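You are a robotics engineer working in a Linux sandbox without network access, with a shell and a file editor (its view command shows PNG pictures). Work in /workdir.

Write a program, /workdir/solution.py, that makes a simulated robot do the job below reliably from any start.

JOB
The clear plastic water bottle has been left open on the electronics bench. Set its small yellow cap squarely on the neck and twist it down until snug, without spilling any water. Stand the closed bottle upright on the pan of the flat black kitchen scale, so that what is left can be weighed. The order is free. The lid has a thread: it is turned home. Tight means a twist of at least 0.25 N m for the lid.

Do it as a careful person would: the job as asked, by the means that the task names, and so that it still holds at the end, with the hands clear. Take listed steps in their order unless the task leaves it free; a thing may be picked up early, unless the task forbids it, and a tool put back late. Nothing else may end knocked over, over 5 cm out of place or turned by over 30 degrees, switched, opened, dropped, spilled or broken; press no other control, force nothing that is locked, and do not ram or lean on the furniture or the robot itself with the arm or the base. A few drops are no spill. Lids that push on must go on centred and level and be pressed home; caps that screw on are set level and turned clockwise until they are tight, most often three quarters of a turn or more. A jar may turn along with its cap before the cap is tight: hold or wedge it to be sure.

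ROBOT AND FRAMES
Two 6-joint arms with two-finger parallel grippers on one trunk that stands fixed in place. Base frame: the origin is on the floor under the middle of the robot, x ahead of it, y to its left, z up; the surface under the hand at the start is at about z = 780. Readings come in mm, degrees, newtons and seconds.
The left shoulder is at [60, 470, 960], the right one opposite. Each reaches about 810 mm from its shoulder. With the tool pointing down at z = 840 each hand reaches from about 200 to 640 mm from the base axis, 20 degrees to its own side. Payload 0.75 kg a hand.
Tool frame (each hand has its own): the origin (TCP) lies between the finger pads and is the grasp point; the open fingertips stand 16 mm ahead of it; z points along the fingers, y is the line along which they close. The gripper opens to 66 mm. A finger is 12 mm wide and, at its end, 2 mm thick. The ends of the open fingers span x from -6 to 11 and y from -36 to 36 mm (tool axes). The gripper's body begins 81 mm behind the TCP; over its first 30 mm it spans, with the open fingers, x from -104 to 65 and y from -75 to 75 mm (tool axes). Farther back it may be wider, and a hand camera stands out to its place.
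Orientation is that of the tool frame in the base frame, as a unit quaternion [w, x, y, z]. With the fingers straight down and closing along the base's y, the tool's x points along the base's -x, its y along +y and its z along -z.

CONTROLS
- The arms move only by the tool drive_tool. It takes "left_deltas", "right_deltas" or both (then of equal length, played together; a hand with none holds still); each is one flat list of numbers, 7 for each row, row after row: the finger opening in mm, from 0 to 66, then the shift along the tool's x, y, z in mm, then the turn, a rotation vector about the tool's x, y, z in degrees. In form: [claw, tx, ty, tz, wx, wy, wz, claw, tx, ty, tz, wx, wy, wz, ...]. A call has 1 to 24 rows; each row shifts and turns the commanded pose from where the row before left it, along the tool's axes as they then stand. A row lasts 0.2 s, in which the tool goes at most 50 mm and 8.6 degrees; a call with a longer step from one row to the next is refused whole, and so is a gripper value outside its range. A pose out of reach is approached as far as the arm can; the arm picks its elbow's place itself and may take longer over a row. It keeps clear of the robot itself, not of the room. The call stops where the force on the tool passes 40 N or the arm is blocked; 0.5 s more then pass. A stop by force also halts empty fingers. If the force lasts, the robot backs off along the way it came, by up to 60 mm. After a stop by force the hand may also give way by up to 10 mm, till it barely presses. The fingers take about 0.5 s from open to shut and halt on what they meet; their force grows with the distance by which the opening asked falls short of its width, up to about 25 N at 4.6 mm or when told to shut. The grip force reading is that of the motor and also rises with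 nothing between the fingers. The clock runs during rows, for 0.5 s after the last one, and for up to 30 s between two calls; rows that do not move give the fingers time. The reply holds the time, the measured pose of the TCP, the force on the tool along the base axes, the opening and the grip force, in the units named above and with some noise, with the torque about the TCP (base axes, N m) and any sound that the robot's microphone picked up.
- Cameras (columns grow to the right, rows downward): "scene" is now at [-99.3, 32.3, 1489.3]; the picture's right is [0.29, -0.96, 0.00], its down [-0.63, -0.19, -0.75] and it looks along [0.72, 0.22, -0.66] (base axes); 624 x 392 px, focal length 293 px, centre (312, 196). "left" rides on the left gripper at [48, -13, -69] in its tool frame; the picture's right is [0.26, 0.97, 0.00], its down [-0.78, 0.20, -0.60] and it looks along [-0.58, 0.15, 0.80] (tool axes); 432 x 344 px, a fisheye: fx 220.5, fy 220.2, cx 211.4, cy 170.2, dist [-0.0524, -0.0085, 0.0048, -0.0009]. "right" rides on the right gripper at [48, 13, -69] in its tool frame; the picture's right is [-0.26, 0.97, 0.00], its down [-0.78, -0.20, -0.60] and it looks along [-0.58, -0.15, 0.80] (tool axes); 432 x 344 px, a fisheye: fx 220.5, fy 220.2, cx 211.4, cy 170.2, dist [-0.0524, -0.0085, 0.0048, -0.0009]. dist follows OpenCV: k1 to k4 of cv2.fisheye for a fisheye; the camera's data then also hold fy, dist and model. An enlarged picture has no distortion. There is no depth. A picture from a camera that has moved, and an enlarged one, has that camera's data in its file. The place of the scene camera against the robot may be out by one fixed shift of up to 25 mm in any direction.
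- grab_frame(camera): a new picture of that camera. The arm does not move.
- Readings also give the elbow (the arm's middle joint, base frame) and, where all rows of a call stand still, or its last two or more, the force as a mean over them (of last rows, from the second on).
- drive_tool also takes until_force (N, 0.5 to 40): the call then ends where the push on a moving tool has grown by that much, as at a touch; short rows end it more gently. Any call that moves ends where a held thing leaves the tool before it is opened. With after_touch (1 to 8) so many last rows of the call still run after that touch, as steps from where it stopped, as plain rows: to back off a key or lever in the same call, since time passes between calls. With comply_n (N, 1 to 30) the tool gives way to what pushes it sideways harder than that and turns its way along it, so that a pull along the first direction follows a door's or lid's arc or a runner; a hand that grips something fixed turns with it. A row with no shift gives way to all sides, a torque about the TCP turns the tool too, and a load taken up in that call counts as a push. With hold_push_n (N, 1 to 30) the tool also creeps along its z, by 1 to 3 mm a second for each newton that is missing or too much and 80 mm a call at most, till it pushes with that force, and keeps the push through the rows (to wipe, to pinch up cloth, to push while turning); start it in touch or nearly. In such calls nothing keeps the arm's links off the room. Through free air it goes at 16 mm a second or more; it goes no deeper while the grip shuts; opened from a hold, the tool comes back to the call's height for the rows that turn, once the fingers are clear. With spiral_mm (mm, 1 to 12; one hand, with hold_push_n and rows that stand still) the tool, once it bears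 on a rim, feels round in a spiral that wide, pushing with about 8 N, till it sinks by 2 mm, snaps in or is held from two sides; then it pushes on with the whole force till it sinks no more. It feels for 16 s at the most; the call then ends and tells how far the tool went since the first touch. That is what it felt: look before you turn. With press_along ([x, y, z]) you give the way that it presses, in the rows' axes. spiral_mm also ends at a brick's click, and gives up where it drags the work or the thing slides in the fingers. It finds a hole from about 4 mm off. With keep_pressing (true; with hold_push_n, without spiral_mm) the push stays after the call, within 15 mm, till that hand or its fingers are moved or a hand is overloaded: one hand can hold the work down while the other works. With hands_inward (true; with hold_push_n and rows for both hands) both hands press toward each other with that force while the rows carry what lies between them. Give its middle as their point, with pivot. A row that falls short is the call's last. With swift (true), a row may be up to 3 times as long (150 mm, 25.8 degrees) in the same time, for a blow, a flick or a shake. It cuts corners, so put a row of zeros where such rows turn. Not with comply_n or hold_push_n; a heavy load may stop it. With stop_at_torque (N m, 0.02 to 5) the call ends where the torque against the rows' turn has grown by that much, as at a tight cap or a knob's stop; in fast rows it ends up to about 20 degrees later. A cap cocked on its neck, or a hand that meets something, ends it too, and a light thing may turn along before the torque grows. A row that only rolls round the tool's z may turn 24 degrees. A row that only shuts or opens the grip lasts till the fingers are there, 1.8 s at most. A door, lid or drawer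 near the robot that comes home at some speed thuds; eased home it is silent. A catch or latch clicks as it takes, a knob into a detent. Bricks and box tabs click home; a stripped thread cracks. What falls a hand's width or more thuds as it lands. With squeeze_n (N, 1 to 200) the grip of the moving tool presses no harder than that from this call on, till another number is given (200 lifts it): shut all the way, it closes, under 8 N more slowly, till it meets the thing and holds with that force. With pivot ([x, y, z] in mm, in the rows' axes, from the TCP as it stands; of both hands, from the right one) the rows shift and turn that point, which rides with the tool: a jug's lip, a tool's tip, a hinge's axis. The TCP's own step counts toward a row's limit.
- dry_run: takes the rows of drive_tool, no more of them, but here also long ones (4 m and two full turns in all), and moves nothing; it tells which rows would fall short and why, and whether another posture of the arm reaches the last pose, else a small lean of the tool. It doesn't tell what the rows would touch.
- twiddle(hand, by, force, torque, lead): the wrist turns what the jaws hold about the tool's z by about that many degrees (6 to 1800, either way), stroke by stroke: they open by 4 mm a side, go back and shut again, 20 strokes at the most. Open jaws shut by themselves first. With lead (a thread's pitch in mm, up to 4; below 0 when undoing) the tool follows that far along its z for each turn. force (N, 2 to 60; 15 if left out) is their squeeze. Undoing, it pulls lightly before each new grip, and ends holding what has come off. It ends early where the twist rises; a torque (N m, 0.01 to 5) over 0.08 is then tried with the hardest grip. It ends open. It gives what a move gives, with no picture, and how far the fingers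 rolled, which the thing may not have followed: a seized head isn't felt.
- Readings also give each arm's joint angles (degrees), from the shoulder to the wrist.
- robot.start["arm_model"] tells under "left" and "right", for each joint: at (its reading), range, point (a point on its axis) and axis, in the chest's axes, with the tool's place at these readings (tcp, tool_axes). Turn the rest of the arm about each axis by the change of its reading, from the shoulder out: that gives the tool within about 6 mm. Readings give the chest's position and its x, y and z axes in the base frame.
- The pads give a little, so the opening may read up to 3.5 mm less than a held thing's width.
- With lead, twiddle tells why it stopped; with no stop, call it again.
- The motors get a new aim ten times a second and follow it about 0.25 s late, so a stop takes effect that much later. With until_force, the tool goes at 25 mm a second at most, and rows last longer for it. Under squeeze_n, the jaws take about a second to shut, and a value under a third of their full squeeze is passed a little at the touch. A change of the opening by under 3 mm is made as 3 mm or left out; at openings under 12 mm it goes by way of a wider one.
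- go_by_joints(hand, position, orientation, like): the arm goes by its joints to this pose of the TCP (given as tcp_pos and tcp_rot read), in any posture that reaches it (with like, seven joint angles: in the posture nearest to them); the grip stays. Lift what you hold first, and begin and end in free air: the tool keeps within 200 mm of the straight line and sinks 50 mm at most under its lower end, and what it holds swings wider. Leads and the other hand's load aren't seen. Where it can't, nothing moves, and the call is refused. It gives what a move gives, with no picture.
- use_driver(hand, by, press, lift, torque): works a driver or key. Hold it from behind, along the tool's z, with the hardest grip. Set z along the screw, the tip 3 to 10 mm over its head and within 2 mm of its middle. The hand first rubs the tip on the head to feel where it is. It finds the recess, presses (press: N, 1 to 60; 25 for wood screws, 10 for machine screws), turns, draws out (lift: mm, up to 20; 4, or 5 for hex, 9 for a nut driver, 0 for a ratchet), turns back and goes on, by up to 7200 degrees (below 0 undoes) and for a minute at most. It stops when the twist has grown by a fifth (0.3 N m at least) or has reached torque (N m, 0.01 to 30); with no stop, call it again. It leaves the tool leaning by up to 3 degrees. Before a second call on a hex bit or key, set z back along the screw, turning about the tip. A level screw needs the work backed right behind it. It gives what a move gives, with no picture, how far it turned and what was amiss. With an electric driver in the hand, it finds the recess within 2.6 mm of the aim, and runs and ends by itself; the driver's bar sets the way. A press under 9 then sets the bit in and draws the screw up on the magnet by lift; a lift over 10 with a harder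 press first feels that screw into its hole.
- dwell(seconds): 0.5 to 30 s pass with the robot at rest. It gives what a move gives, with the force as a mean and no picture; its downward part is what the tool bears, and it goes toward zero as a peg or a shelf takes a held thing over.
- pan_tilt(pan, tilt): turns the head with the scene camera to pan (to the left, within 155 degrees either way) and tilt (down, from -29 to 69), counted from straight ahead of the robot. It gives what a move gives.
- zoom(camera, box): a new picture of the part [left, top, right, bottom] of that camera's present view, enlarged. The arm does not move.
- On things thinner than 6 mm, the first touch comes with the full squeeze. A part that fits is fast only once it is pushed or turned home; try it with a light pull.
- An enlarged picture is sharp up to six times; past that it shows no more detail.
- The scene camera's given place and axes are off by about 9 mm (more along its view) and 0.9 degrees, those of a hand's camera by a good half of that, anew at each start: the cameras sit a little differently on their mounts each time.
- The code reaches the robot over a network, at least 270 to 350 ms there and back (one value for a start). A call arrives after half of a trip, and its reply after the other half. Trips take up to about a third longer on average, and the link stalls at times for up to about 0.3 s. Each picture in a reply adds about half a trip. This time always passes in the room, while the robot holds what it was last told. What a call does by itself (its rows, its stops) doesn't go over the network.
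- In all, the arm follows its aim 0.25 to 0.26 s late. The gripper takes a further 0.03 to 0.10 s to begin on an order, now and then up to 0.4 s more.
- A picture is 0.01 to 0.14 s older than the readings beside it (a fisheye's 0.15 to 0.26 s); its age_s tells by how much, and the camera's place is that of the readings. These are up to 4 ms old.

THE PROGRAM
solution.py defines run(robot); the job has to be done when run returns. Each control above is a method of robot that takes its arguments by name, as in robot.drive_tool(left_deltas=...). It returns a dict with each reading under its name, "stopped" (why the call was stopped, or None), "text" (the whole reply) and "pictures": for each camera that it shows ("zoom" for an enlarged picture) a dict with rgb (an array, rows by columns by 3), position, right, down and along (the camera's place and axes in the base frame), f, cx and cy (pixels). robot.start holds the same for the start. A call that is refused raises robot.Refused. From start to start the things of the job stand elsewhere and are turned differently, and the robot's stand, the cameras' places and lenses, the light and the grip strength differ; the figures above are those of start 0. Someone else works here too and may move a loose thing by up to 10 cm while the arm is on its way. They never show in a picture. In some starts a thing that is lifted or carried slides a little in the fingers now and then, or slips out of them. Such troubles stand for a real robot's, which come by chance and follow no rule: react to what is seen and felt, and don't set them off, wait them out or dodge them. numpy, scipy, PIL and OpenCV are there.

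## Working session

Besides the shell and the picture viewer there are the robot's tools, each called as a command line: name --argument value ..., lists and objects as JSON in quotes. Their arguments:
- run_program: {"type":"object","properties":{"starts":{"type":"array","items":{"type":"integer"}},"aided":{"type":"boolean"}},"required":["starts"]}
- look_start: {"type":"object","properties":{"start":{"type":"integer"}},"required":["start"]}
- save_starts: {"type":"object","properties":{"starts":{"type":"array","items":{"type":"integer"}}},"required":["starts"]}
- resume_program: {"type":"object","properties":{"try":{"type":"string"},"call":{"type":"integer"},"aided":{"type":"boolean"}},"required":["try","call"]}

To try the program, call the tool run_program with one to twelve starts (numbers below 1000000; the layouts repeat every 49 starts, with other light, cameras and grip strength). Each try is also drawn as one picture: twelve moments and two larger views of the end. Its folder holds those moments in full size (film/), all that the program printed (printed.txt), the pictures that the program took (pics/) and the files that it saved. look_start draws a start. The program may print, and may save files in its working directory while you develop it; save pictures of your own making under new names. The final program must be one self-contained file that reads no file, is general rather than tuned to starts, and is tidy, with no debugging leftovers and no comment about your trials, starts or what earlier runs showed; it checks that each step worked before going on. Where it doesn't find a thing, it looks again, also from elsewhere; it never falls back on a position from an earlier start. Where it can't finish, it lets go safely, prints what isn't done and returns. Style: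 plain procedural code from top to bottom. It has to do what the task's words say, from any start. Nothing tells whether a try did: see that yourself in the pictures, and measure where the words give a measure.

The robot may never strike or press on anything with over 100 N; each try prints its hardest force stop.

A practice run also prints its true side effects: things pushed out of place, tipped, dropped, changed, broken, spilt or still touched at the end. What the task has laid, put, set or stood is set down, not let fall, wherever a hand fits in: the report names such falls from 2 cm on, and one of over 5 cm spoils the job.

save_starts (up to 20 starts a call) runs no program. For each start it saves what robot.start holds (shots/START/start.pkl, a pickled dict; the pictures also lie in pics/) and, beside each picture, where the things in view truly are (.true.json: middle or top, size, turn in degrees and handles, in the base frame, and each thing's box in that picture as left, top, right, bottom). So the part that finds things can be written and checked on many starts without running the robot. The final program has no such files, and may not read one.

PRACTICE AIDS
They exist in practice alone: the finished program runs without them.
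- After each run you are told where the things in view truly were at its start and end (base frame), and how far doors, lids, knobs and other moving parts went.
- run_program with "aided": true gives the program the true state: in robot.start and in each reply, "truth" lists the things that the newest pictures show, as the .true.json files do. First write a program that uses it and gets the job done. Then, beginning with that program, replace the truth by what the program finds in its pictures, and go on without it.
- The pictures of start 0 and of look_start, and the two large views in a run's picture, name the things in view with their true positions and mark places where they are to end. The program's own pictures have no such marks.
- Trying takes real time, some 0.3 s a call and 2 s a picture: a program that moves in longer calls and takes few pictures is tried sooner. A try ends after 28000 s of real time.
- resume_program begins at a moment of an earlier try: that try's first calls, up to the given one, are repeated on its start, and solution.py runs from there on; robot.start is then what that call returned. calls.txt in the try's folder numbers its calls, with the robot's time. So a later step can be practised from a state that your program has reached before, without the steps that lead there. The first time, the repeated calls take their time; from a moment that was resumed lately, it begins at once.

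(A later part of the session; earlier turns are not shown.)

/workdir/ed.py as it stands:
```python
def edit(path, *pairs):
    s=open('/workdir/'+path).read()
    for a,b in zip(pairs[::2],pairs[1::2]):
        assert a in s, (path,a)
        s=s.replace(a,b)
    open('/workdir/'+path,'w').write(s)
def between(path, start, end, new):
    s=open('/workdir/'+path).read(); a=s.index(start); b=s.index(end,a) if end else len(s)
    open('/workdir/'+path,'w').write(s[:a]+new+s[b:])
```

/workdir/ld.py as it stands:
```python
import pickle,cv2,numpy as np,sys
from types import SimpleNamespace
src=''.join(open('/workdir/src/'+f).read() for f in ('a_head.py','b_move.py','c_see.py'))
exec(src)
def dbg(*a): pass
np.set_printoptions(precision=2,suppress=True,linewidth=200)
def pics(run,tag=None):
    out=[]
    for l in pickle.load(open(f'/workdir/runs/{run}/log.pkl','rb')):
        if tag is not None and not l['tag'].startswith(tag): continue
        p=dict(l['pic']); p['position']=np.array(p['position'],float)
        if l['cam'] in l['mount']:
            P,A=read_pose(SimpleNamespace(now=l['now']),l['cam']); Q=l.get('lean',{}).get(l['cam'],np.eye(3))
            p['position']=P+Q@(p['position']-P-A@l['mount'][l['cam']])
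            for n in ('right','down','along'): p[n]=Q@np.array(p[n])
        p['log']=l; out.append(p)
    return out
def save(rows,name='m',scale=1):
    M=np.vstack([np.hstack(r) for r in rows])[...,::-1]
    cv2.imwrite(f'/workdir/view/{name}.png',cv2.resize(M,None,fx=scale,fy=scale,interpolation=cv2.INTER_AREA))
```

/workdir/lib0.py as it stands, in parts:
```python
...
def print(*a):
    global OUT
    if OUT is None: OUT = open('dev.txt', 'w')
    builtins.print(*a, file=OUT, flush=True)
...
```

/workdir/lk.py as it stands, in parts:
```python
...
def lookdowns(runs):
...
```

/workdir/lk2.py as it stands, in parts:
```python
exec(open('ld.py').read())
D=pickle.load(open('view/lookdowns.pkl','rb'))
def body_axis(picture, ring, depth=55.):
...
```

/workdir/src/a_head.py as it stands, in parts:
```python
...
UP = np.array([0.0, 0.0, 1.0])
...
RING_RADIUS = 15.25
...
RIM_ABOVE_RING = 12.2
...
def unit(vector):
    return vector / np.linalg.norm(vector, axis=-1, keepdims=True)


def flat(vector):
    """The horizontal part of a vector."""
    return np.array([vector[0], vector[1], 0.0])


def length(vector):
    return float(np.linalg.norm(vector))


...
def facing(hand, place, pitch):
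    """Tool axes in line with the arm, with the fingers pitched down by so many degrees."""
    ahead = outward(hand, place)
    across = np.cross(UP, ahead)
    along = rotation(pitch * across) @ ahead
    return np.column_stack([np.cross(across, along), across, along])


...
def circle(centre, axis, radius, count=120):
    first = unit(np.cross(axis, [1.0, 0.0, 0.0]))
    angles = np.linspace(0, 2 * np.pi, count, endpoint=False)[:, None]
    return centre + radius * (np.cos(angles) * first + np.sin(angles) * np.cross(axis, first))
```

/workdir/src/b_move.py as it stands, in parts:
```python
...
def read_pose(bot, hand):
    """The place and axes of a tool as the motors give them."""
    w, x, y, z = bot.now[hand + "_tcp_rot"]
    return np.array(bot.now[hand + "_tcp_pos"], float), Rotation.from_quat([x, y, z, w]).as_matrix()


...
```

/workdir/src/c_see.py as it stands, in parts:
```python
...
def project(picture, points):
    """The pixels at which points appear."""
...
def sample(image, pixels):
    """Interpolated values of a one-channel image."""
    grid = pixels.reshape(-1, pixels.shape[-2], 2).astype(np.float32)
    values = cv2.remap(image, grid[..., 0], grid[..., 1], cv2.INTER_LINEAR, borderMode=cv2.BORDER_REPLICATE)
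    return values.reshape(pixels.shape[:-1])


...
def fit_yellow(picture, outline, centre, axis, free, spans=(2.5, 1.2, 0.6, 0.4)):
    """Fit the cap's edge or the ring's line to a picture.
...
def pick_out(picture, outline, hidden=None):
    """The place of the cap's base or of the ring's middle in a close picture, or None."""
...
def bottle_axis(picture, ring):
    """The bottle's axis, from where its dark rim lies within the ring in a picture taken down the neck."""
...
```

View /workdir/view/m.png

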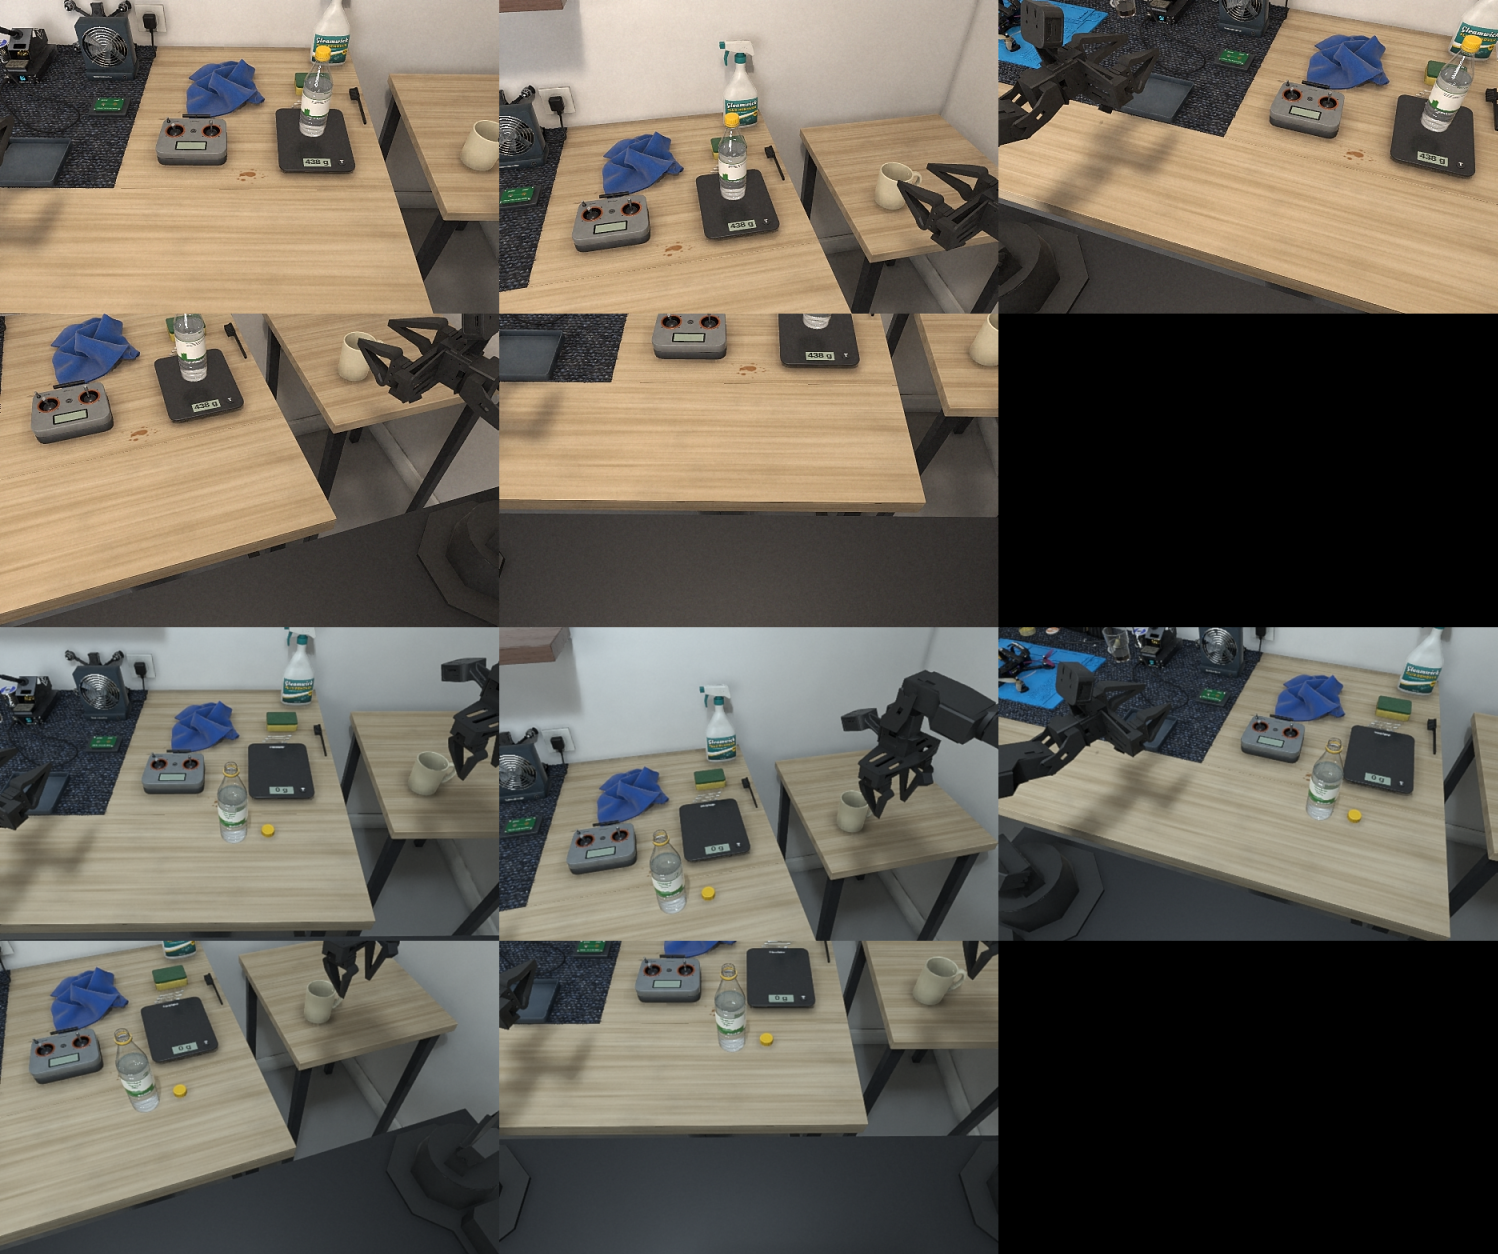

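```bash
cd /workdir && cat > t2.py <<'E'
exec(open('ld.py').read())
D=pickle.load(open('view/lookdowns.pkl','rb'))
print([(r,c) for r,c,_,_ in D])
sel=[d for d in D if d[0]=='032_start9']+[d for d in D if d[0] in('032_start1','032_start4')]
ims=[]
for run,c,p,_ in sel[:8]:
    im=p['rgb'].copy(); im=(255*(im/255.)**0.7).astype(np.uint8); cv2.putText(im,f'{run} {c}',(5,25),0,0.8,(255,0,0),2); ims.append(im)
print(ims[0].shape)
save([ims[:4],ims[4:8]])
E
python3 t2.py; grep -h "axis" runs/032_start9/dev.txt
```

```text
[('030_start0', 201), ('030_start0', 204), ('030_start3', 118), ('030_start3', 120), ('030_start7', 204), ('030_start7', 208), ('032_start1', 183), ('032_start1', 186), ('032_start10', 197), ('032_start10', 201), ('032_start11', 328), ('032_start11', 330), ('032_start2', 224), ('032_start2', 226), ('032_start24', 170), ('032_start24', 172), ('032_start25', 263), ('032_start25', 266), ('032_start37', 181), ('032_start37', 182), ('032_start4', 166), ('032_start4', 168), ('032_start5', 168), ('032_start5', 171), ('032_start6', 152), ('032_start6', 155), ('032_start8', 184), ('032_start8', 187), ('032_start9', 118), ('032_start9', 120), ('032_start9', 549), ('032_start9', 552)]
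(432, 432, 3)
 161.8 #118 axis [0.16 0.18] 10.28 0.29
 163.7 #120 axis [0.68 0.18] 10.54 0.24
 713.7 #549 axis [-1.09  0.96] 10.39 0.18
 717.0 #552 axis [-0.96  0.65] 10.7 0.18
```

View /workdir/view/m.png

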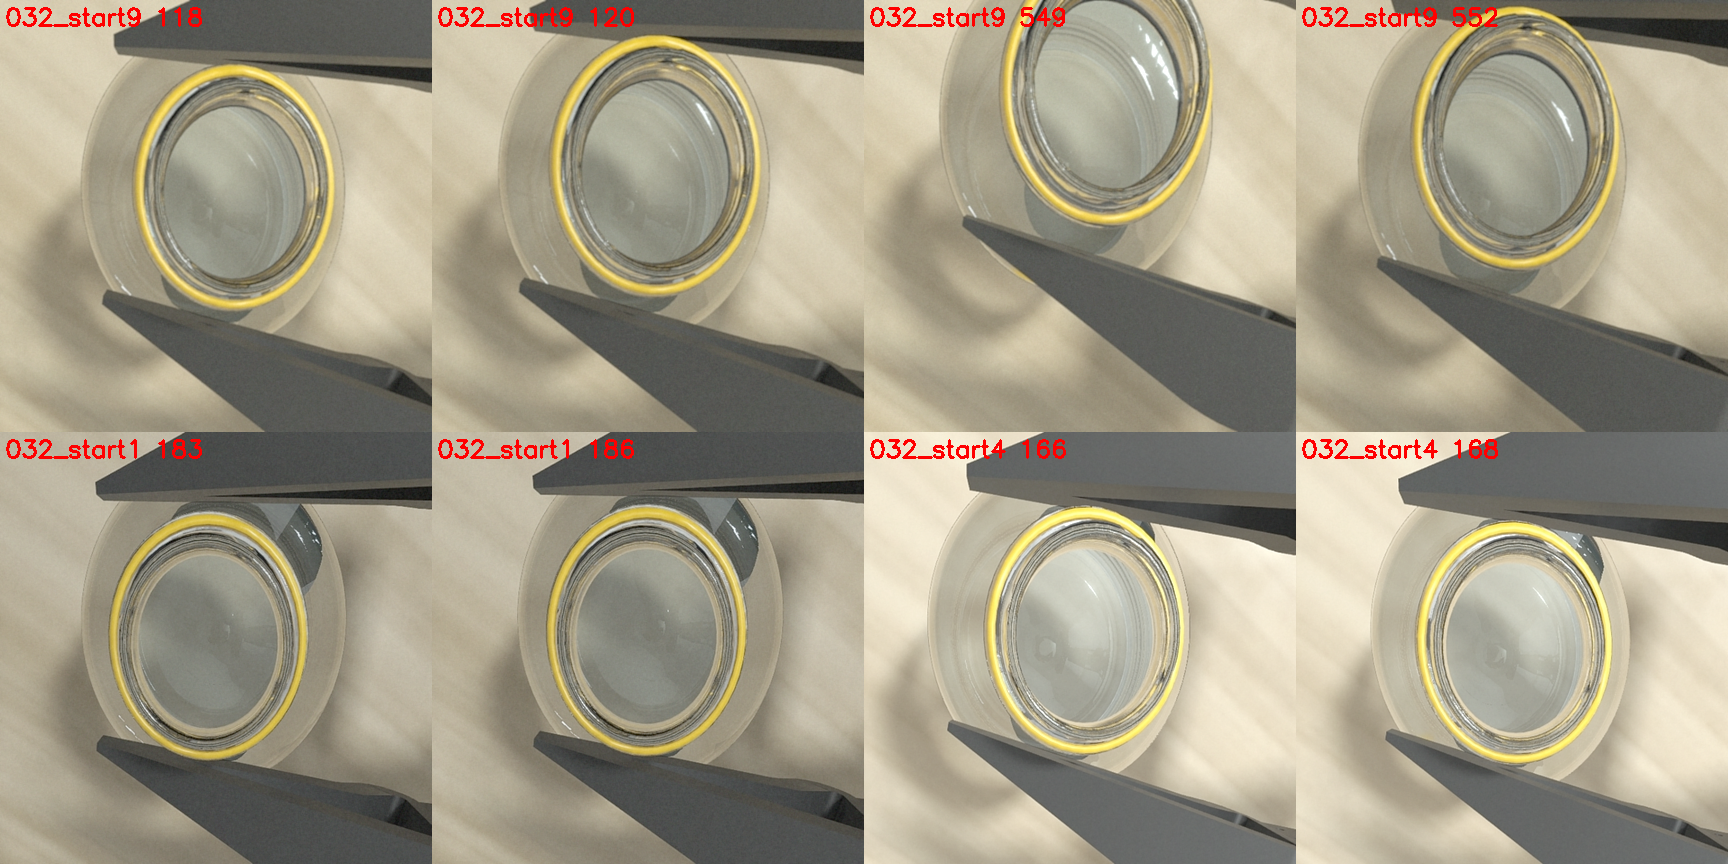

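```bash
cd /workdir && cat > t3.py <<'E'
exec(open('ld.py').read())
import glob,re
D=[]
for d in sorted(glob.glob('runs/030_start*')+glob.glob('runs/032_start*')):
    run=d.split('/')[1]
    L=[l for l in open(d+'/dev.txt') if 'fit held' in l]
    byc={p['log']['call']:p for p in pics(run)}
    for l in L[:3]:
        c=int(re.search(r'#(\d+)',l)[1]); v=re.findall(r'\[(.*?)\]',l); ring=np.array(v[1].split(),float)
        D.append((run,c,byc[c],ring))
pickle.dump(D,open('view/fits.pkl','wb'))
ims=[]
for run,c,p,ring in D:
    cen,ax,sh=fit_yellow(p,ring_outline,ring,UP,5,(1.2,0.8,0.5,0.4,0.4))
    P,A=read_pose(SimpleNamespace(now=p['log']['now']),'right'); A=p['log']['lean']['right']@A
    view=np.degrees(np.arccos(unit(p['position']-ring)[2]))
    Q=p['log']['lean']['right']
    print(run,c,'view %.0f'%view,'axis in tool xy',np.degrees(flat(ax)@A)[:2],'share %.2f'%sh,'lean',np.degrees(flat(Q.T@UP)@A)[:2])
    ims.append(p['rgb'])
save([ims[:4],ims[4:8]],scale=0.7)
E
python3 t3.py
```

```text
030_start0 208 view 20 axis in tool xy [3.33 2.7 ] share 0.94 lean [ 0.21 -3.23]
030_start0 214 view 25 axis in tool xy [-0.72  2.96] share 0.71 lean [ 0.23 -3.23]
030_start0 246 view 25 axis in tool xy [-2.52  1.48] share 0.71 lean [ 0.22 -3.23]
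030_start3 125 view 21 axis in tool xy [5.36 2.38] share 0.87 lean [ 1.47 -0.08]
030_start3 133 view 25 axis in tool xy [-1.32 -0.56] share 0.72 lean [ 1.47 -0.08]
030_start3 150 view 26 axis in tool xy [-2.08 -0.46] share 0.71 lean [ 1.47 -0.08]
030_start7 212 view 19 axis in tool xy [0.39 0.25] share 0.82 lean [3.24 0.53]
030_start7 224 view 23 axis in tool xy [0.41 1.81] share 0.63 lean [3.24 0.52]
032_start1 190 view 18 axis in tool xy [0.86 3.01] share 0.79 lean [ 0.19 -1.11]
032_start1 197 view 22 axis in tool xy [9.29 3.14] share 0.62 lean [ 0.2  -1.11]
032_start1 224 view 22 axis in tool xy [6.22 4.2 ] share 0.65 lean [ 0.2  -1.11]
032_start10 205 view 22 axis in tool xy [-1.08  0.11] share 0.94 lean [-1.3  -2.22]
032_start10 210 view 25 axis in tool xy [-6.86 -1.03] share 0.73 lean [-1.3  -2.22]
032_start11 334 view 26 axis in tool xy [0.63 2.04] share 0.96 lean [-2.05  1.49]
032_start11 339 view 29 axis in tool xy [-2.35  0.6 ] share 0.79 lean [-2.05  1.49]
032_start2 230 view 20 axis in tool xy [1.65 1.6 ] share 0.90 lean [ 0.69 -2.61]
032_start2 237 view 24 axis in tool xy [-2.51 -0.72] share 0.72 lean [ 0.71 -2.6 ]
032_start24 176 view 22 axis in tool xy [-0.24  1.09] share 0.94 lean [-1.1   0.54]
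032_start24 185 view 26 axis in tool xy [-5.   -0.03] share 0.69 lean [-1.1   0.54]
032_start25 270 view 19 axis in tool xy [0.79 0.7 ] share 0.87 lean [-0.19 -2.91]
032_start25 275 view 23 axis in tool xy [1.99 4.03] share 0.65 lean [-0.19 -2.91]
032_start37 186 view 22 axis in tool xy [0.36 1.57] share 0.92 lean [0.09 0.53]
032_start37 194 view 27 axis in tool xy [-4.34  0.82] share 0.74 lean [0.09 0.53]
032_start4 172 view 20 axis in tool xy [0.89 2.32] share 0.85 lean [0.3  3.37]
032_start4 179 view 24 axis in tool xy [-3.58  1.85] share 0.69 lean [0.32 3.37]
032_start4 215 view 25 axis in tool xy [-4.12  0.8 ] share 0.67 lean [0.33 3.37]
032_start5 176 view 22 axis in tool xy [1.58 1.78] share 0.95 lean [ 2.76 -0.49]
032_start5 181 view 26 axis in tool xy [-6.11 -0.83] share 0.73 lean [ 2.77 -0.48]
032_start6 159 view 16 axis in tool xy [2.7  2.48] share 0.78 lean [ 2.18 -1.4 ]
032_start6 165 view 20 axis in tool xy [-4.65 -1.47] share 0.58 lean [ 2.18 -1.4 ]
032_start8 190 view 20 axis in tool xy [3.32 1.99] share 0.88 lean [-1.63  0.62]
032_start8 195 view 24 axis in tool xy [0.72 1.33] share 0.69 lean [-1.63  0.62]
032_start9 124 view 26 axis in tool xy [3.69 3.5 ] share 0.94 lean [-3.84 -1.84]
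032_start9 130 view 29 axis in tool xy [1.03 3.81] share 0.81 lean [-3.85 -1.81]
032_start9 152 view 30 axis in tool xy [-0.48  3.66] share 0.77 lean [-3.84 -1.82]
```

```bash
cd /workdir && cat > t4.py <<'E'
exec(open('ld.py').read())
D=pickle.load(open('view/lookdowns.pkl','rb'))
rows=[]
spokes = circle(np.zeros(3), UP, 1.0, 360)
for run,c,p,nxt in D[1::2]:
    ring=pick_out(p,ring_outline)
    if ring is None: continue
    a=bottle_axis(p,ring)
    body=ring-55*a
    rr=np.linspace(24,40,130)
    grey=p['rgb'].astype(np.float32).mean(2)
    u=sample(grey,project(p,body+spokes[None]*rr[:,None,None]))
    u=np.log(u+8); u=u-cv2.GaussianBlur(u,(0,0),sigmaX=1,sigmaY=14)
    im=np.clip(128+u*900,0,255).astype(np.uint8); im=np.dstack([im]*3); cv2.putText(im,run,(5,15),0,0.5,(255,0,0),1)
    rows.append(im)
rows+=[rows[0]*0]*(-len(rows)%4)
save([rows[i:i+4] for i in range(0,len(rows),4)],scale=1.2)
E
python3 t4.py
```

```text
(no output)
```

View /workdir/view/m.png

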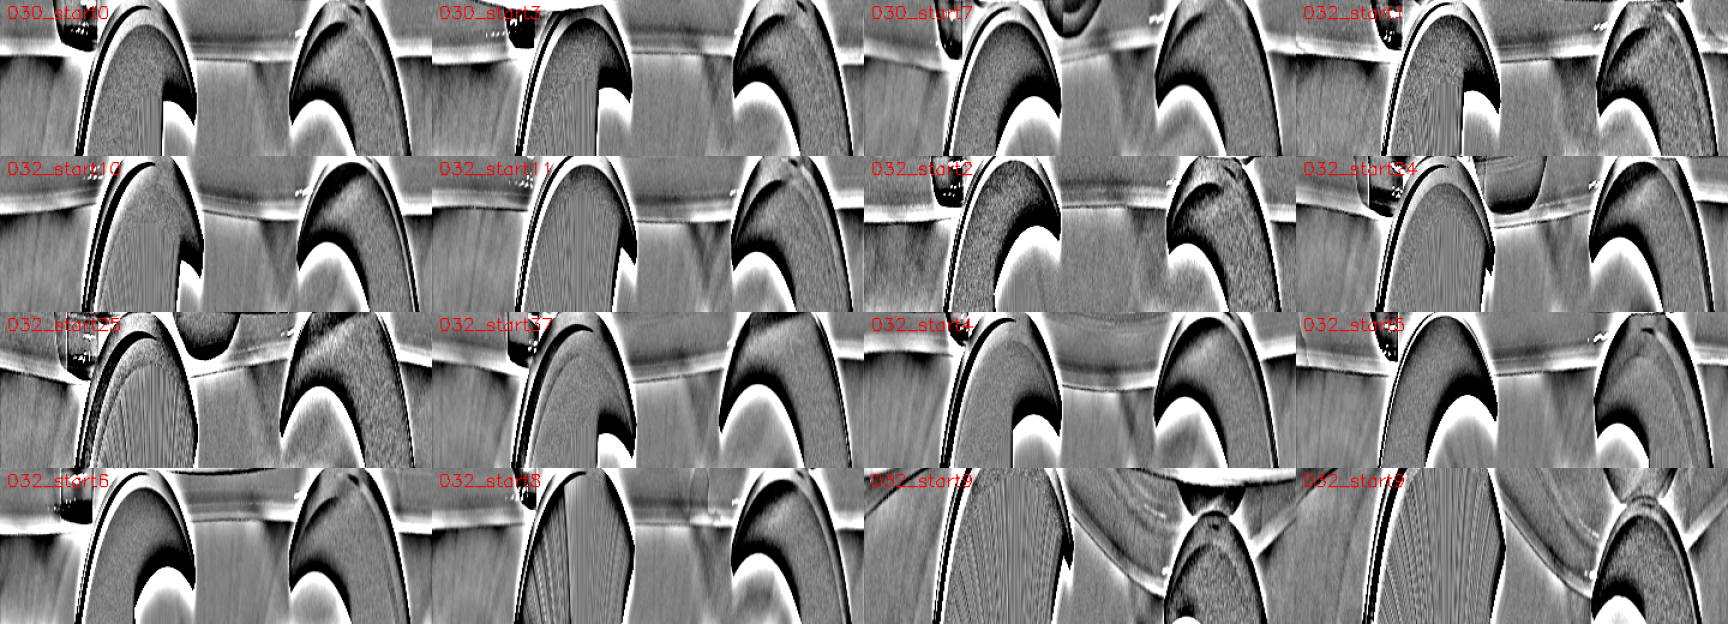

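```bash
cd /workdir && cat > lk2.py <<'E'
exec(open('ld.py').read())
import time
D=pickle.load(open('view/lookdowns.pkl','rb'))
def body_axis(picture, ring, depth=55.):
    grey = np.log(cv2.GaussianBlur(picture["rgb"].astype(np.float32).mean(2), (0, 0), 1.0) + 8)
    clear = cv2.erode((grey > np.percentile(grey, 90) - 0.6).astype(np.float32), np.ones((7, 7)))
    spokes = circle(np.zeros(3), UP, 1.0, 180)
    body, radius = ring - depth * UP, 29.4
    for span, count, side, widths in ((10, 51, 0.35, [-0.5, 0, 0.5]), (0.6, 13, 0.25, np.linspace(-0.4, 0.4, 9))):
        ticks = np.linspace(-span, span, count)
        x, y, wider = (part.ravel() for part in np.meshgrid(ticks, ticks, widths))
        middles = body + np.column_stack([x, y, 0 * x])
        inner, outer = (project(picture, middles[:, None] + spokes * (radius + wider + s)[:, None, None]) for s in (-side, side))
        score = (np.clip(sample(grey, inner) - sample(grey, outer), -0.05, 0.05) * sample(clear, outer)).mean(1) / 0.05
        if span>2:
            far=np.hypot(x-x[score.argmax()],y-y[score.argmax()])>2.5; second=score[far].max(); first=score.max()
        body, radius = middles[score.argmax()], radius + wider[score.argmax()]
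    return unit(ring - body), radius, (score.max(),first,second), body
ims=[];E=[]
for run,c,p,nxt in D:
    ring=pick_out(p,ring_outline)
    if ring is None: print(run,c,'no ring'); continue
    a=bottle_axis(p,ring); t=time.time(); b,r,sc,body=body_axis(p,ring); t=time.time()-t
    Q=p['log']['lean']['right']; P,A=read_pose(SimpleNamespace(now=p['log']['now']),'right'); F=facing('right',P,90)
    d=lambda v: np.degrees((Q.T@v)[:2])
    extra=''
    if nxt is not None and nxt['log']['call']==c+1:
        Q2=nxt['log']['lean']['right']; cap=pick_out(nxt,cap_outline)
        T={x['name']:x for x in p['log']['truth']}; T.update({x['name']:x for x in nxt['log']['truth']})
        if cap is not None and 'lid' in T:
            m=Q2.T@(cap+6.5*UP-P)-Q.T@(ring-P); tv=np.array(T['lid']['centre'])-np.array([*T['water bottle']['centre'][:2],977])
            u=unit(flat(tv)); e=np.degrees(np.arctan2(tv[2],length(flat(tv)))-np.arctan2(m[2],length(flat(m))))
            extra='| along: true %.1f rim %.1f body %.1f  tilt %s'%(e,d(a)@u[:2],d(b)@u[:2],T['water bottle']['tilt']); E.append((e,d(a)@u[:2],d(b)@u[:2]))
    print(run,c,'rim',d(a)@F[:2,:2],'body',d(b)@F[:2,:2],'r %.1f s'%r,np.array(sc),extra)
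    im=p['rgb'].copy()
    for q in project(p,circle(body,UP,r+1.2,40)): cv2.circle(im,tuple(int(v) for v in q),1,(255,0,0),-1)
    ims.append(im)
print(t); E=np.array(E); print((E[:,1:]-E[:,:1]).mean(0),(E[:,1:]-E[:,:1]).std(0))
ims=ims[::2][:15]+ims[-4:]; ims+=[ims[0]*0]*(-len(ims)%5)
save([ims[i:i+5] for i in range(0,len(ims),5)],scale=0.6)
E
python3 lk2.py
```

```text
030_start0 201 rim [ 0.08 -2.4 ] body [ 0.47 -3.35] r 30.0 s [0.28 0.19 0.15] 
030_start0 204 rim [ 0.13 -3.24] body [-0.51 -2.74] r 30.2 s [0.26 0.18 0.12] | along: true 1.7 rim 0.8 body 1.3  tilt 0
030_start3 118 rim [ 0.62 -1.51] body [ 1.97 -0.75] r 29.7 s [0.29 0.18 0.16] 
030_start3 120 rim [ 1.47 -0.16] body [-4.3   3.56] r 28.6 s [0.19 0.2  0.13] | along: true 0.1 rim -1.2 body 2.2  tilt 1
030_start7 204 rim [ 2.03 -0.59] body [-5.07  3.46] r 28.5 s [0.16 0.17 0.16] 
030_start7 208 rim [3.25 0.47] body [ 1.56 -0.33] r 30.1 s [0.24 0.15 0.13] | along: true -0.5 rim -3.3 body -1.5  tilt 0
032_start1 183 rim [ 0.25 -1.02] body [-0.43 -1.43] r 29.8 s [0.31 0.23 0.11] 
032_start1 186 rim [ 0.16 -1.12] body [-0.47 -1.36] r 29.7 s [0.3  0.22 0.13] | along: true 1.9 rim 0.3 body 0.9  tilt 0
032_start10 197 rim [-0.23 -2.41] body [-0.66 -3.49] r 28.7 s [0.28 0.27 0.17] 
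032_start10 201 rim [-1.39 -2.16] body [-0.43 -1.53] r 29.8 s [0.28 0.18 0.17] | along: true 2.5 rim 2.1 body 1.0  tilt 0
032_start11 328 rim [-1.83  2.12] body [ 2.13 -8.76] r 29.8 s [0.19 0.2  0.17] 
032_start11 330 rim [-2.01  1.55] body [-7.71  5.95] r 29.1 s [0.17 0.16 0.16] | along: true 3.2 rim 1.5 body 5.8  tilt 0
032_start2 224 rim [ 1.35 -3.1 ] body [ 1.38 -3.8 ] r 29.8 s [0.35 0.21 0.18] 
032_start2 226 rim [ 0.58 -2.64] body [ 0.96 -3.35] r 29.7 s [0.28 0.19 0.13] | along: true 1.8 rim 0.7 body 0.6  tilt 0
032_start24 170 rim [-0.9   0.59] body [-2.71  0.66] r 29.9 s [0.3  0.23 0.19] 
032_start24 172 rim [-1.09  0.57] body [-2.59  0.52] r 29.9 s [0.3  0.22 0.18] | along: true 2.5 rim 0.9 body 2.4  tilt 0
032_start25 263 rim [-0.67 -1.78] body [-1.5  -4.66] r 29.9 s [0.35 0.26 0.15] 
032_start25 266 rim [-0.25 -2.91] body [-1.36 -4.04] r 29.8 s [0.34 0.2  0.13] | along: true 2.3 rim 0.9 body 2.3  tilt 1
032_start37 181 rim [0.39 0.46] body [-1.91  0.81] r 30.2 s [0.25 0.19 0.18] | along: true 143.2 rim -0.5 body 1.6  tilt 0
032_start37 182 rim [0.11 0.53] body [-1.86  0.87] r 30.2 s [0.25 0.19 0.19] | along: true 2.1 rim -0.3 body 1.5  tilt 0
032_start4 166 rim [0.5  2.33] body [1.85 5.59] r 28.5 s [0.23 0.2  0.16] 
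032_start4 168 rim [0.41 3.37] body [0.3  3.87] r 28.6 s [0.33 0.22 0.16] | along: true 1.3 rim -1.4 body -1.4  tilt 0
032_start5 168 rim [ 3.06 -0.21] body [ 2.85 -0.68] r 29.8 s [0.35 0.19 0.17] 
032_start5 171 rim [ 2.76 -0.55] body [ 2.08 -0.86] r 29.8 s [0.35 0.26 0.15] | along: true 0.3 rim -2.6 body -1.9  tilt 0
032_start6 152 rim [ 1.3  -0.92] body [ 2.71 -2.27] r 29.7 s [0.26 0.18 0.15] 
032_start6 155 rim [ 2.14 -1.47] body [-5.22  5.41] r 30.2 s [0.16 0.16 0.14] | along: true 0.1 rim -1.6 body 3.2  tilt 0
032_start8 184 rim [-1.58  0.82] body [-5.56  3.74] r 28.6 s [0.21 0.2  0.2 ] 
032_start8 187 rim [-1.61  0.67] body [-1.24  1.35] r 30.3 s [0.24 0.19 0.18] | along: true 1.9 rim 1.2 body 0.6  tilt 0
032_start9 118 rim [-1.13  0.04] body [1.17 3.15] r 29.0 s [0.25 0.22 0.16] 
032_start9 120 rim [-3.9  -1.74] body [1.52 3.11] r 28.9 s [0.25 0.22 0.15] | along: true -1.8 rim 4.2 body -2.4  tilt 1
032_start9 549 rim [-3.91 -1.7 ] body [ -1.21 -10.02] r 28.9 s [0.17 0.16 0.16] 
032_start9 552 rim [-3.9  -1.73] body [ -1.06 -10.1 ] r 30.0 s [0.15 0.14 0.13] | along: true 0.7 rim 4.2 body 4.1  tilt 0
0.18088769912719727
[-9.25 -8.41] [33.68 33.34]
```

```bash
cd /workdir && cat > t5.py <<'E'
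src_=open('lk2.py').read().split('ims=[];E=[]')[0]; exec(src_)
import matplotlib; matplotlib.use('Agg'); import matplotlib.pyplot as plt
spokes = circle(np.zeros(3), UP, 1.0, 180)
fig,ax=plt.subplots(2,1,figsize=(12,9))
for run,c,p,nxt in D:
    ring=pick_out(p,ring_outline); b,r,sc,body=body_axis(p,ring)
    grey = np.log(cv2.GaussianBlur(p["rgb"].astype(np.float32).mean(2), (0, 0), 0.6) + 8)
    if sc[0]>0.27 and r>29.5:
        clear = cv2.erode((grey > np.percentile(grey, 90) - 0.6).astype(np.float32), np.ones((25, 25)))
        ds=np.linspace(-3,3,61)
        u=sample(grey,project(p,body+spokes[None]*(r+ds)[:,None,None])); m=sample(clear,project(p,body+spokes[None]*r))[0]>0.9
        pr=u[:,m].mean(1); ax[0].plot(ds,pr-pr[-8:].mean())
    a=bottle_axis(p,ring); mouth=ring+a*RIM_ABOVE_RING; rs=np.linspace(8,15,71)
    u=sample(grey,project(p,mouth+spokes[None]*rs[:,None,None])).mean(1); ax[1].plot(rs,u-u[:5].mean(),'r' if 'start9' in run else 'k',lw=0.6)
for a in ax: a.grid()
plt.savefig('view/m.png',dpi=80)
E
python3 t5.py; grep -h " axis" runs/03[02]_start*/dev.txt | awk '{printf "%s %s | ", $(NF-1), $NF}'
```

```text
11.11 0.38 | 11.16 0.36 | 11.01 0.36 | 11.32 0.33 | 11.14 0.32 | 10.91 0.32 | 11.11 0.37 | 11.14 0.38 | 11.25 0.33 | 11.16 0.35 | 11.22 0.32 | 11.16 0.32 | 11.16 0.35 | 11.29 0.28 | 11.04 0.39 | 10.98 0.39 | 10.91 0.35 | 10.98 0.41 | 10.98 0.37 | 10.98 0.36 | 10.88 0.23 | 10.94 0.33 | 11.22 0.34 | 11.11 0.39 | 10.95 0.34 | 11.04 0.37 | 11.25 0.32 | 11.22 0.33 | 10.28 0.29 | 10.54 0.24 | 10.39 0.18 | 10.7 0.18 | Traceback (most recent call last):
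  File "/workdir/t5.py", line 2, in <module>
    import matplotlib; matplotlib.use('Agg'); import matplotlib.pyplot as plt
    ^^^^^^^^^^^^^^^^^
ModuleNotFoundError: No module named 'matplotlib'
```

View /workdir/view/m.png

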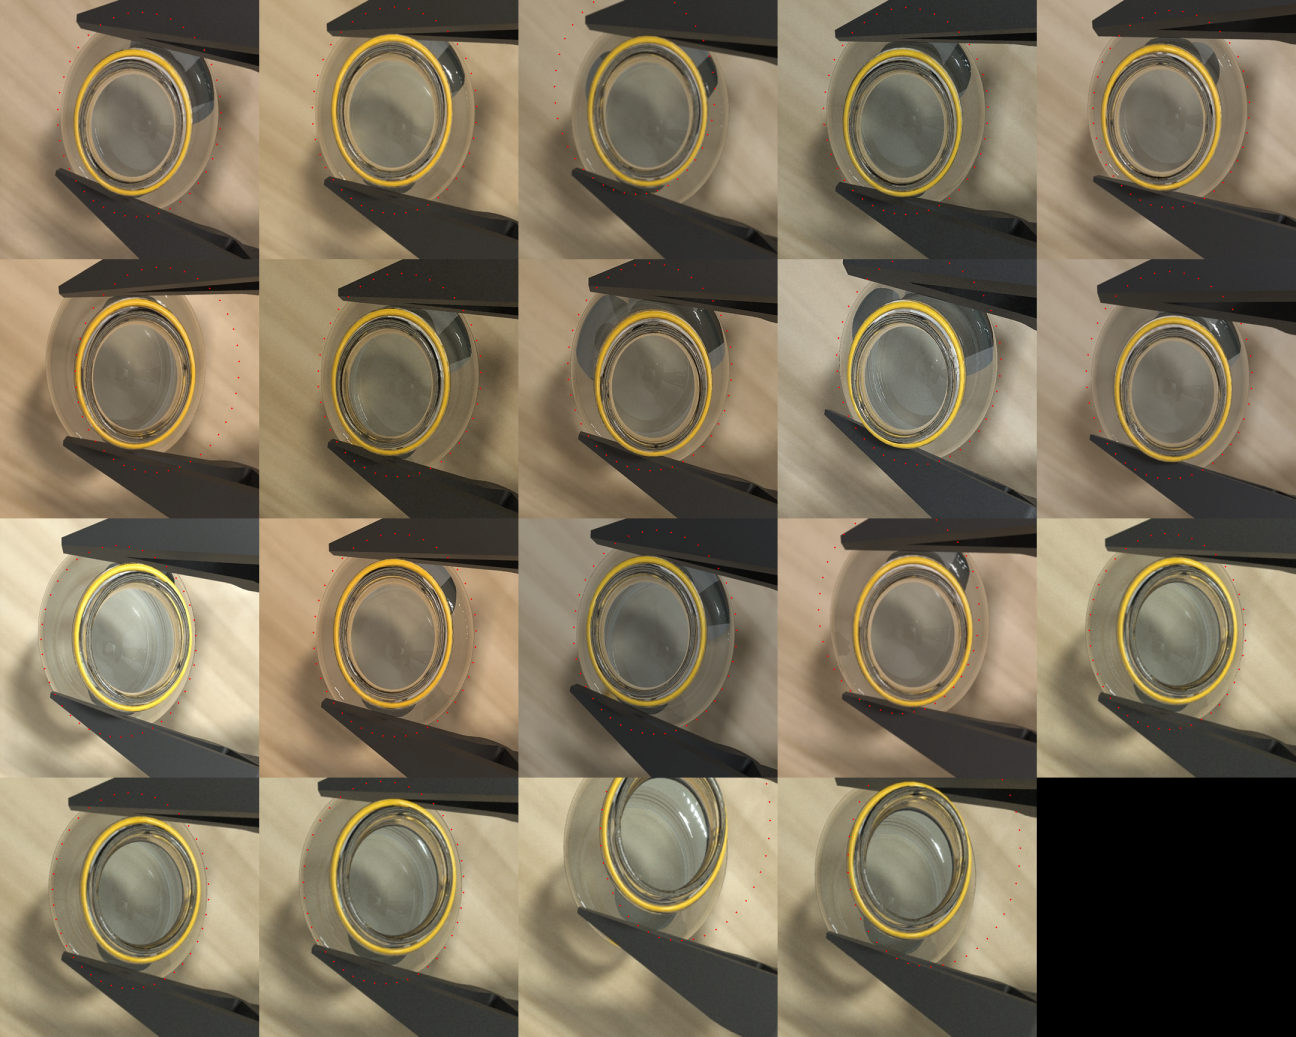

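```bash
cd /workdir && cat > t5.py <<'E'
src_=open('lk2.py').read().split('ims=[];E=[]')[0]; exec(src_)
spokes = circle(np.zeros(3), UP, 1.0, 180)
PR=[]
for run,c,p,nxt in D:
    ring=pick_out(p,ring_outline); b,r,sc,body=body_axis(p,ring)
    grey = np.log(cv2.GaussianBlur(p["rgb"].astype(np.float32).mean(2), (0, 0), 0.6) + 8)
    if sc[0]>0.27 and r>29.5:
        clear = cv2.erode((grey > np.percentile(grey, 90) - 0.6).astype(np.float32), np.ones((25, 25)))
        ds=np.linspace(-2.4,1.2,19)
        u=sample(grey,project(p,body+spokes[None]*(r+ds)[:,None,None])); m=sample(clear,project(p,body+spokes[None]*r))[0]>0.9
        pr=u[:,m].mean(1); print((100*(pr-pr[-3:].mean())).round().astype(int))
print(ds)
E
python3 t5.py
```

```text
[-4 -3 -2  0  2  4  5  6  8  9  9  5  0 -3 -2 -1  0  0  0]
[-3 -3 -2 -1  0  2  4  5  7  9 11 12 11  7  2  0  0  0  0]
[-11 -11 -10  -8  -6  -4  -3  -2   0   2   4   5  -1  -7  -5  -2  -1   0   1]
[-11 -11 -11 -10  -8  -5  -4  -3   0   2   4   5   3  -4  -6  -2  -1   0   1]
[-5 -5 -4 -3 -1  1  3  4  6  8  9  8  5 -1 -4 -2 -1  0  0]
[-4 -4 -3 -2  0  2  4  4  5  7  9 10  6 -2 -5 -1  0  0  0]
[-4 -4 -3 -2  0  2  4  4  6  8 10 12 11  6  1 -1  0  0  0]
[-2 -1  0  1  4  5  5  6  8 10 11 12  7 -1 -3 -1  0  0  0]
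[-1  0  1  2  4  6  6  7  9 11 12 12  6 -2 -3 -1  0  0  0]
[ 3  3  5  8 11 13 13 14 15 18 19 11  1 -3 -3 -1 -1  0  1]
[ 1  1  1  3  6  9  9 10 11 13 14 16 11  1 -3 -2 -1  0  1]
[-9 -9 -9 -7 -4 -2 -1 -1  1  3  6  7  3 -4 -5 -1  0  0  0]
[-6 -6 -6 -4 -2  1  1  2  4  6  8  9  6 -1 -3 -1  0  0  0]
[-2.4 -2.2 -2.  -1.8 -1.6 -1.4 -1.2 -1.  -0.8 -0.6 -0.4 -0.2  0.   0.2  0.4  0.6  0.8  1.   1.2]
```

```bash
cd /workdir && python3 - <<'E'
exec(open('ed.py').read())
between('lk2.py','def body_axis','ims=[];E=[]','''def body_axis(picture, ring, depth=55.):
    grey = np.log(cv2.GaussianBlur(picture["rgb"].astype(np.float32).mean(2), (0, 0), 1.0) + 8)
    clear = (grey > np.percentile(grey, 90) - 0.75).astype(np.float32)
    cv2.fillConvexPoly(clear, project(picture, circle(ring, UP, RING_RADIUS + 0.6)).astype(np.int32), 0)
    clear = cv2.erode(clear, np.ones((9, 9)))
    spokes = circle(np.zeros(3), UP, 1.0, 180)
    body, radius = ring - depth * UP, 29.7
    for span, count, side, widths in ((10, 61, 0.35, [-0.8,-0.4, 0, 0.4]), (0.5, 11, 0.3, np.linspace(-0.4, 0.4, 9))):
        ticks = np.linspace(-span, span, count)
        x, y, wider = (part.ravel() for part in np.meshgrid(ticks, ticks, widths))
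        middles = body + np.column_stack([x, y, 0 * x])
        inner, outer = (project(picture, middles[:, None] + spokes * (radius + wider + s)[:, None, None]) for s in (-side, side))
        score = (np.clip(sample(grey, inner) - sample(grey, outer), -0.08, 0.08) * sample(clear, outer)).mean(1) / 0.08
        if span>2:
            far=np.hypot(x-x[score.argmax()],y-y[score.argmax()])>2.5; second=score[far].max(); first=score.max()
        body, radius = middles[score.argmax()], radius + wider[score.argmax()]
    return unit(ring - body), radius, (score.max(),first,second), body
''')
edit('lk2.py',"E=np.array(E);","E=np.array(E); E=E[E[:,0]<20];")
E
python3 lk2.py
```

```text
030_start0 201 rim [ 0.08 -2.4 ] body [ 0.17 -3.33] r 29.8 s [0.28 0.24 0.06] 
030_start0 204 rim [ 0.13 -3.24] body [-0.64 -2.85] r 30.2 s [0.28 0.23 0.07] | along: true 1.7 rim 0.8 body 1.4  tilt 0
030_start3 118 rim [ 0.62 -1.51] body [ 2.02 -0.85] r 29.7 s [0.25 0.23 0.08] 
030_start3 120 rim [ 1.47 -0.16] body [ 1.95 -0.53] r 29.7 s [0.22 0.18 0.09] | along: true 0.1 rim -1.2 body -1.5  tilt 1
030_start7 204 rim [ 2.03 -0.59] body [ 2.   -0.32] r 30.2 s [0.2  0.18 0.06] 
030_start7 208 rim [3.25 0.47] body [ 1.47 -0.38] r 30.1 s [0.21 0.19 0.08] | along: true -0.5 rim -3.3 body -1.4  tilt 0
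032_start1 183 rim [ 0.25 -1.02] body [-0.53 -1.39] r 29.7 s [0.32 0.28 0.05] 
032_start1 186 rim [ 0.16 -1.12] body [-1.06 -0.93] r 30.2 s [0.31 0.3  0.07] | along: true 1.9 rim 0.3 body 1.3  tilt 0
032_start10 197 rim [-0.23 -2.41] body [-0.75 -1.85] r 30.2 s [0.3  0.27 0.09] 
032_start10 201 rim [-1.39 -2.16] body [-0.38 -1.53] r 29.9 s [0.26 0.21 0.05] | along: true 2.5 rim 2.1 body 0.9  tilt 0
032_start11 328 rim [-1.83  2.12] body [-2.72  2.91] r 29.8 s [0.11 0.08 0.05] 
032_start11 330 rim [-2.01  1.55] body [-2.91  2.64] r 30.2 s [0.21 0.18 0.07] | along: true 3.2 rim 1.5 body 2.1  tilt 0
032_start2 224 rim [ 1.35 -3.1 ] body [ 1.41 -3.83] r 29.8 s [0.3  0.27 0.09] 
032_start2 226 rim [ 0.58 -2.64] body [ 1.23 -3.36] r 29.8 s [0.27 0.24 0.08] | along: true 1.8 rim 0.7 body 0.4  tilt 0
032_start24 170 rim [-0.9   0.59] body [-2.12 -0.52] r 28.7 s [0.28 0.2  0.09] 
032_start24 172 rim [-1.09  0.57] body [-2.69  0.51] r 29.9 s [0.26 0.2  0.08] | along: true 2.5 rim 0.9 body 2.5  tilt 0
032_start25 263 rim [-0.67 -1.78] body [-1.34 -4.57] r 29.9 s [0.35 0.31 0.07] 
032_start25 266 rim [-0.25 -2.91] body [-1.44 -4.03] r 29.8 s [0.3  0.23 0.06] | along: true 2.3 rim 0.9 body 2.4  tilt 1
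032_start37 181 rim [0.39 0.46] body [-1.89  0.83] r 30.2 s [0.24 0.18 0.06] | along: true 143.2 rim -0.5 body 1.6  tilt 0
032_start37 182 rim [0.11 0.53] body [-0.67 -0.78] r 28.6 s [0.24 0.19 0.07] | along: true 2.1 rim -0.3 body 0.9  tilt 0
032_start4 166 rim [0.5  2.33] body [-0.29  6.  ] r 29.7 s [0.23 0.2  0.09] 
032_start4 168 rim [0.41 3.37] body [0.32 3.9 ] r 28.6 s [0.31 0.24 0.09] | along: true 1.3 rim -1.4 body -1.5  tilt 0
032_start5 168 rim [ 3.06 -0.21] body [ 2.88 -0.7 ] r 29.8 s [0.3  0.21 0.07] 
032_start5 171 rim [ 2.76 -0.55] body [ 2.05 -0.84] r 29.8 s [0.33 0.27 0.09] | along: true 0.3 rim -2.6 body -1.9  tilt 0
032_start6 152 rim [ 1.3  -0.92] body [ 2.7  -2.39] r 29.7 s [0.28 0.22 0.08] 
032_start6 155 rim [ 2.14 -1.47] body [ 3.58 -3.59] r 28.6 s [0.28 0.22 0.08] | along: true 0.1 rim -1.6 body -2.3  tilt 0
032_start8 184 rim [-1.58  0.82] body [-1.4   0.68] r 29.8 s [0.23 0.2  0.07] 
032_start8 187 rim [-1.61  0.67] body [-1.04  0.75] r 29.8 s [0.22 0.2  0.08] | along: true 1.9 rim 1.2 body 0.7  tilt 0
032_start9 118 rim [-1.13  0.04] body [1.17 3.15] r 29.0 s [0.21 0.2  0.14] 
032_start9 120 rim [-3.9  -1.74] body [1.52 3.11] r 28.9 s [0.22 0.2  0.15] | along: true -1.8 rim 4.2 body -2.4  tilt 1
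032_start9 549 rim [-3.91 -1.7 ] body [-6.95 -8.85] r 28.9 s [0.08 0.08 0.05] 
032_start9 552 rim [-3.9  -1.73] body [ 5.49 -0.24] r 29.3 s [0.04 0.04 0.04] | along: true 0.7 rim 4.2 body -5.2  tilt 0
0.37380242347717285
[-0.85 -1.47] [2.29 1.39]
```

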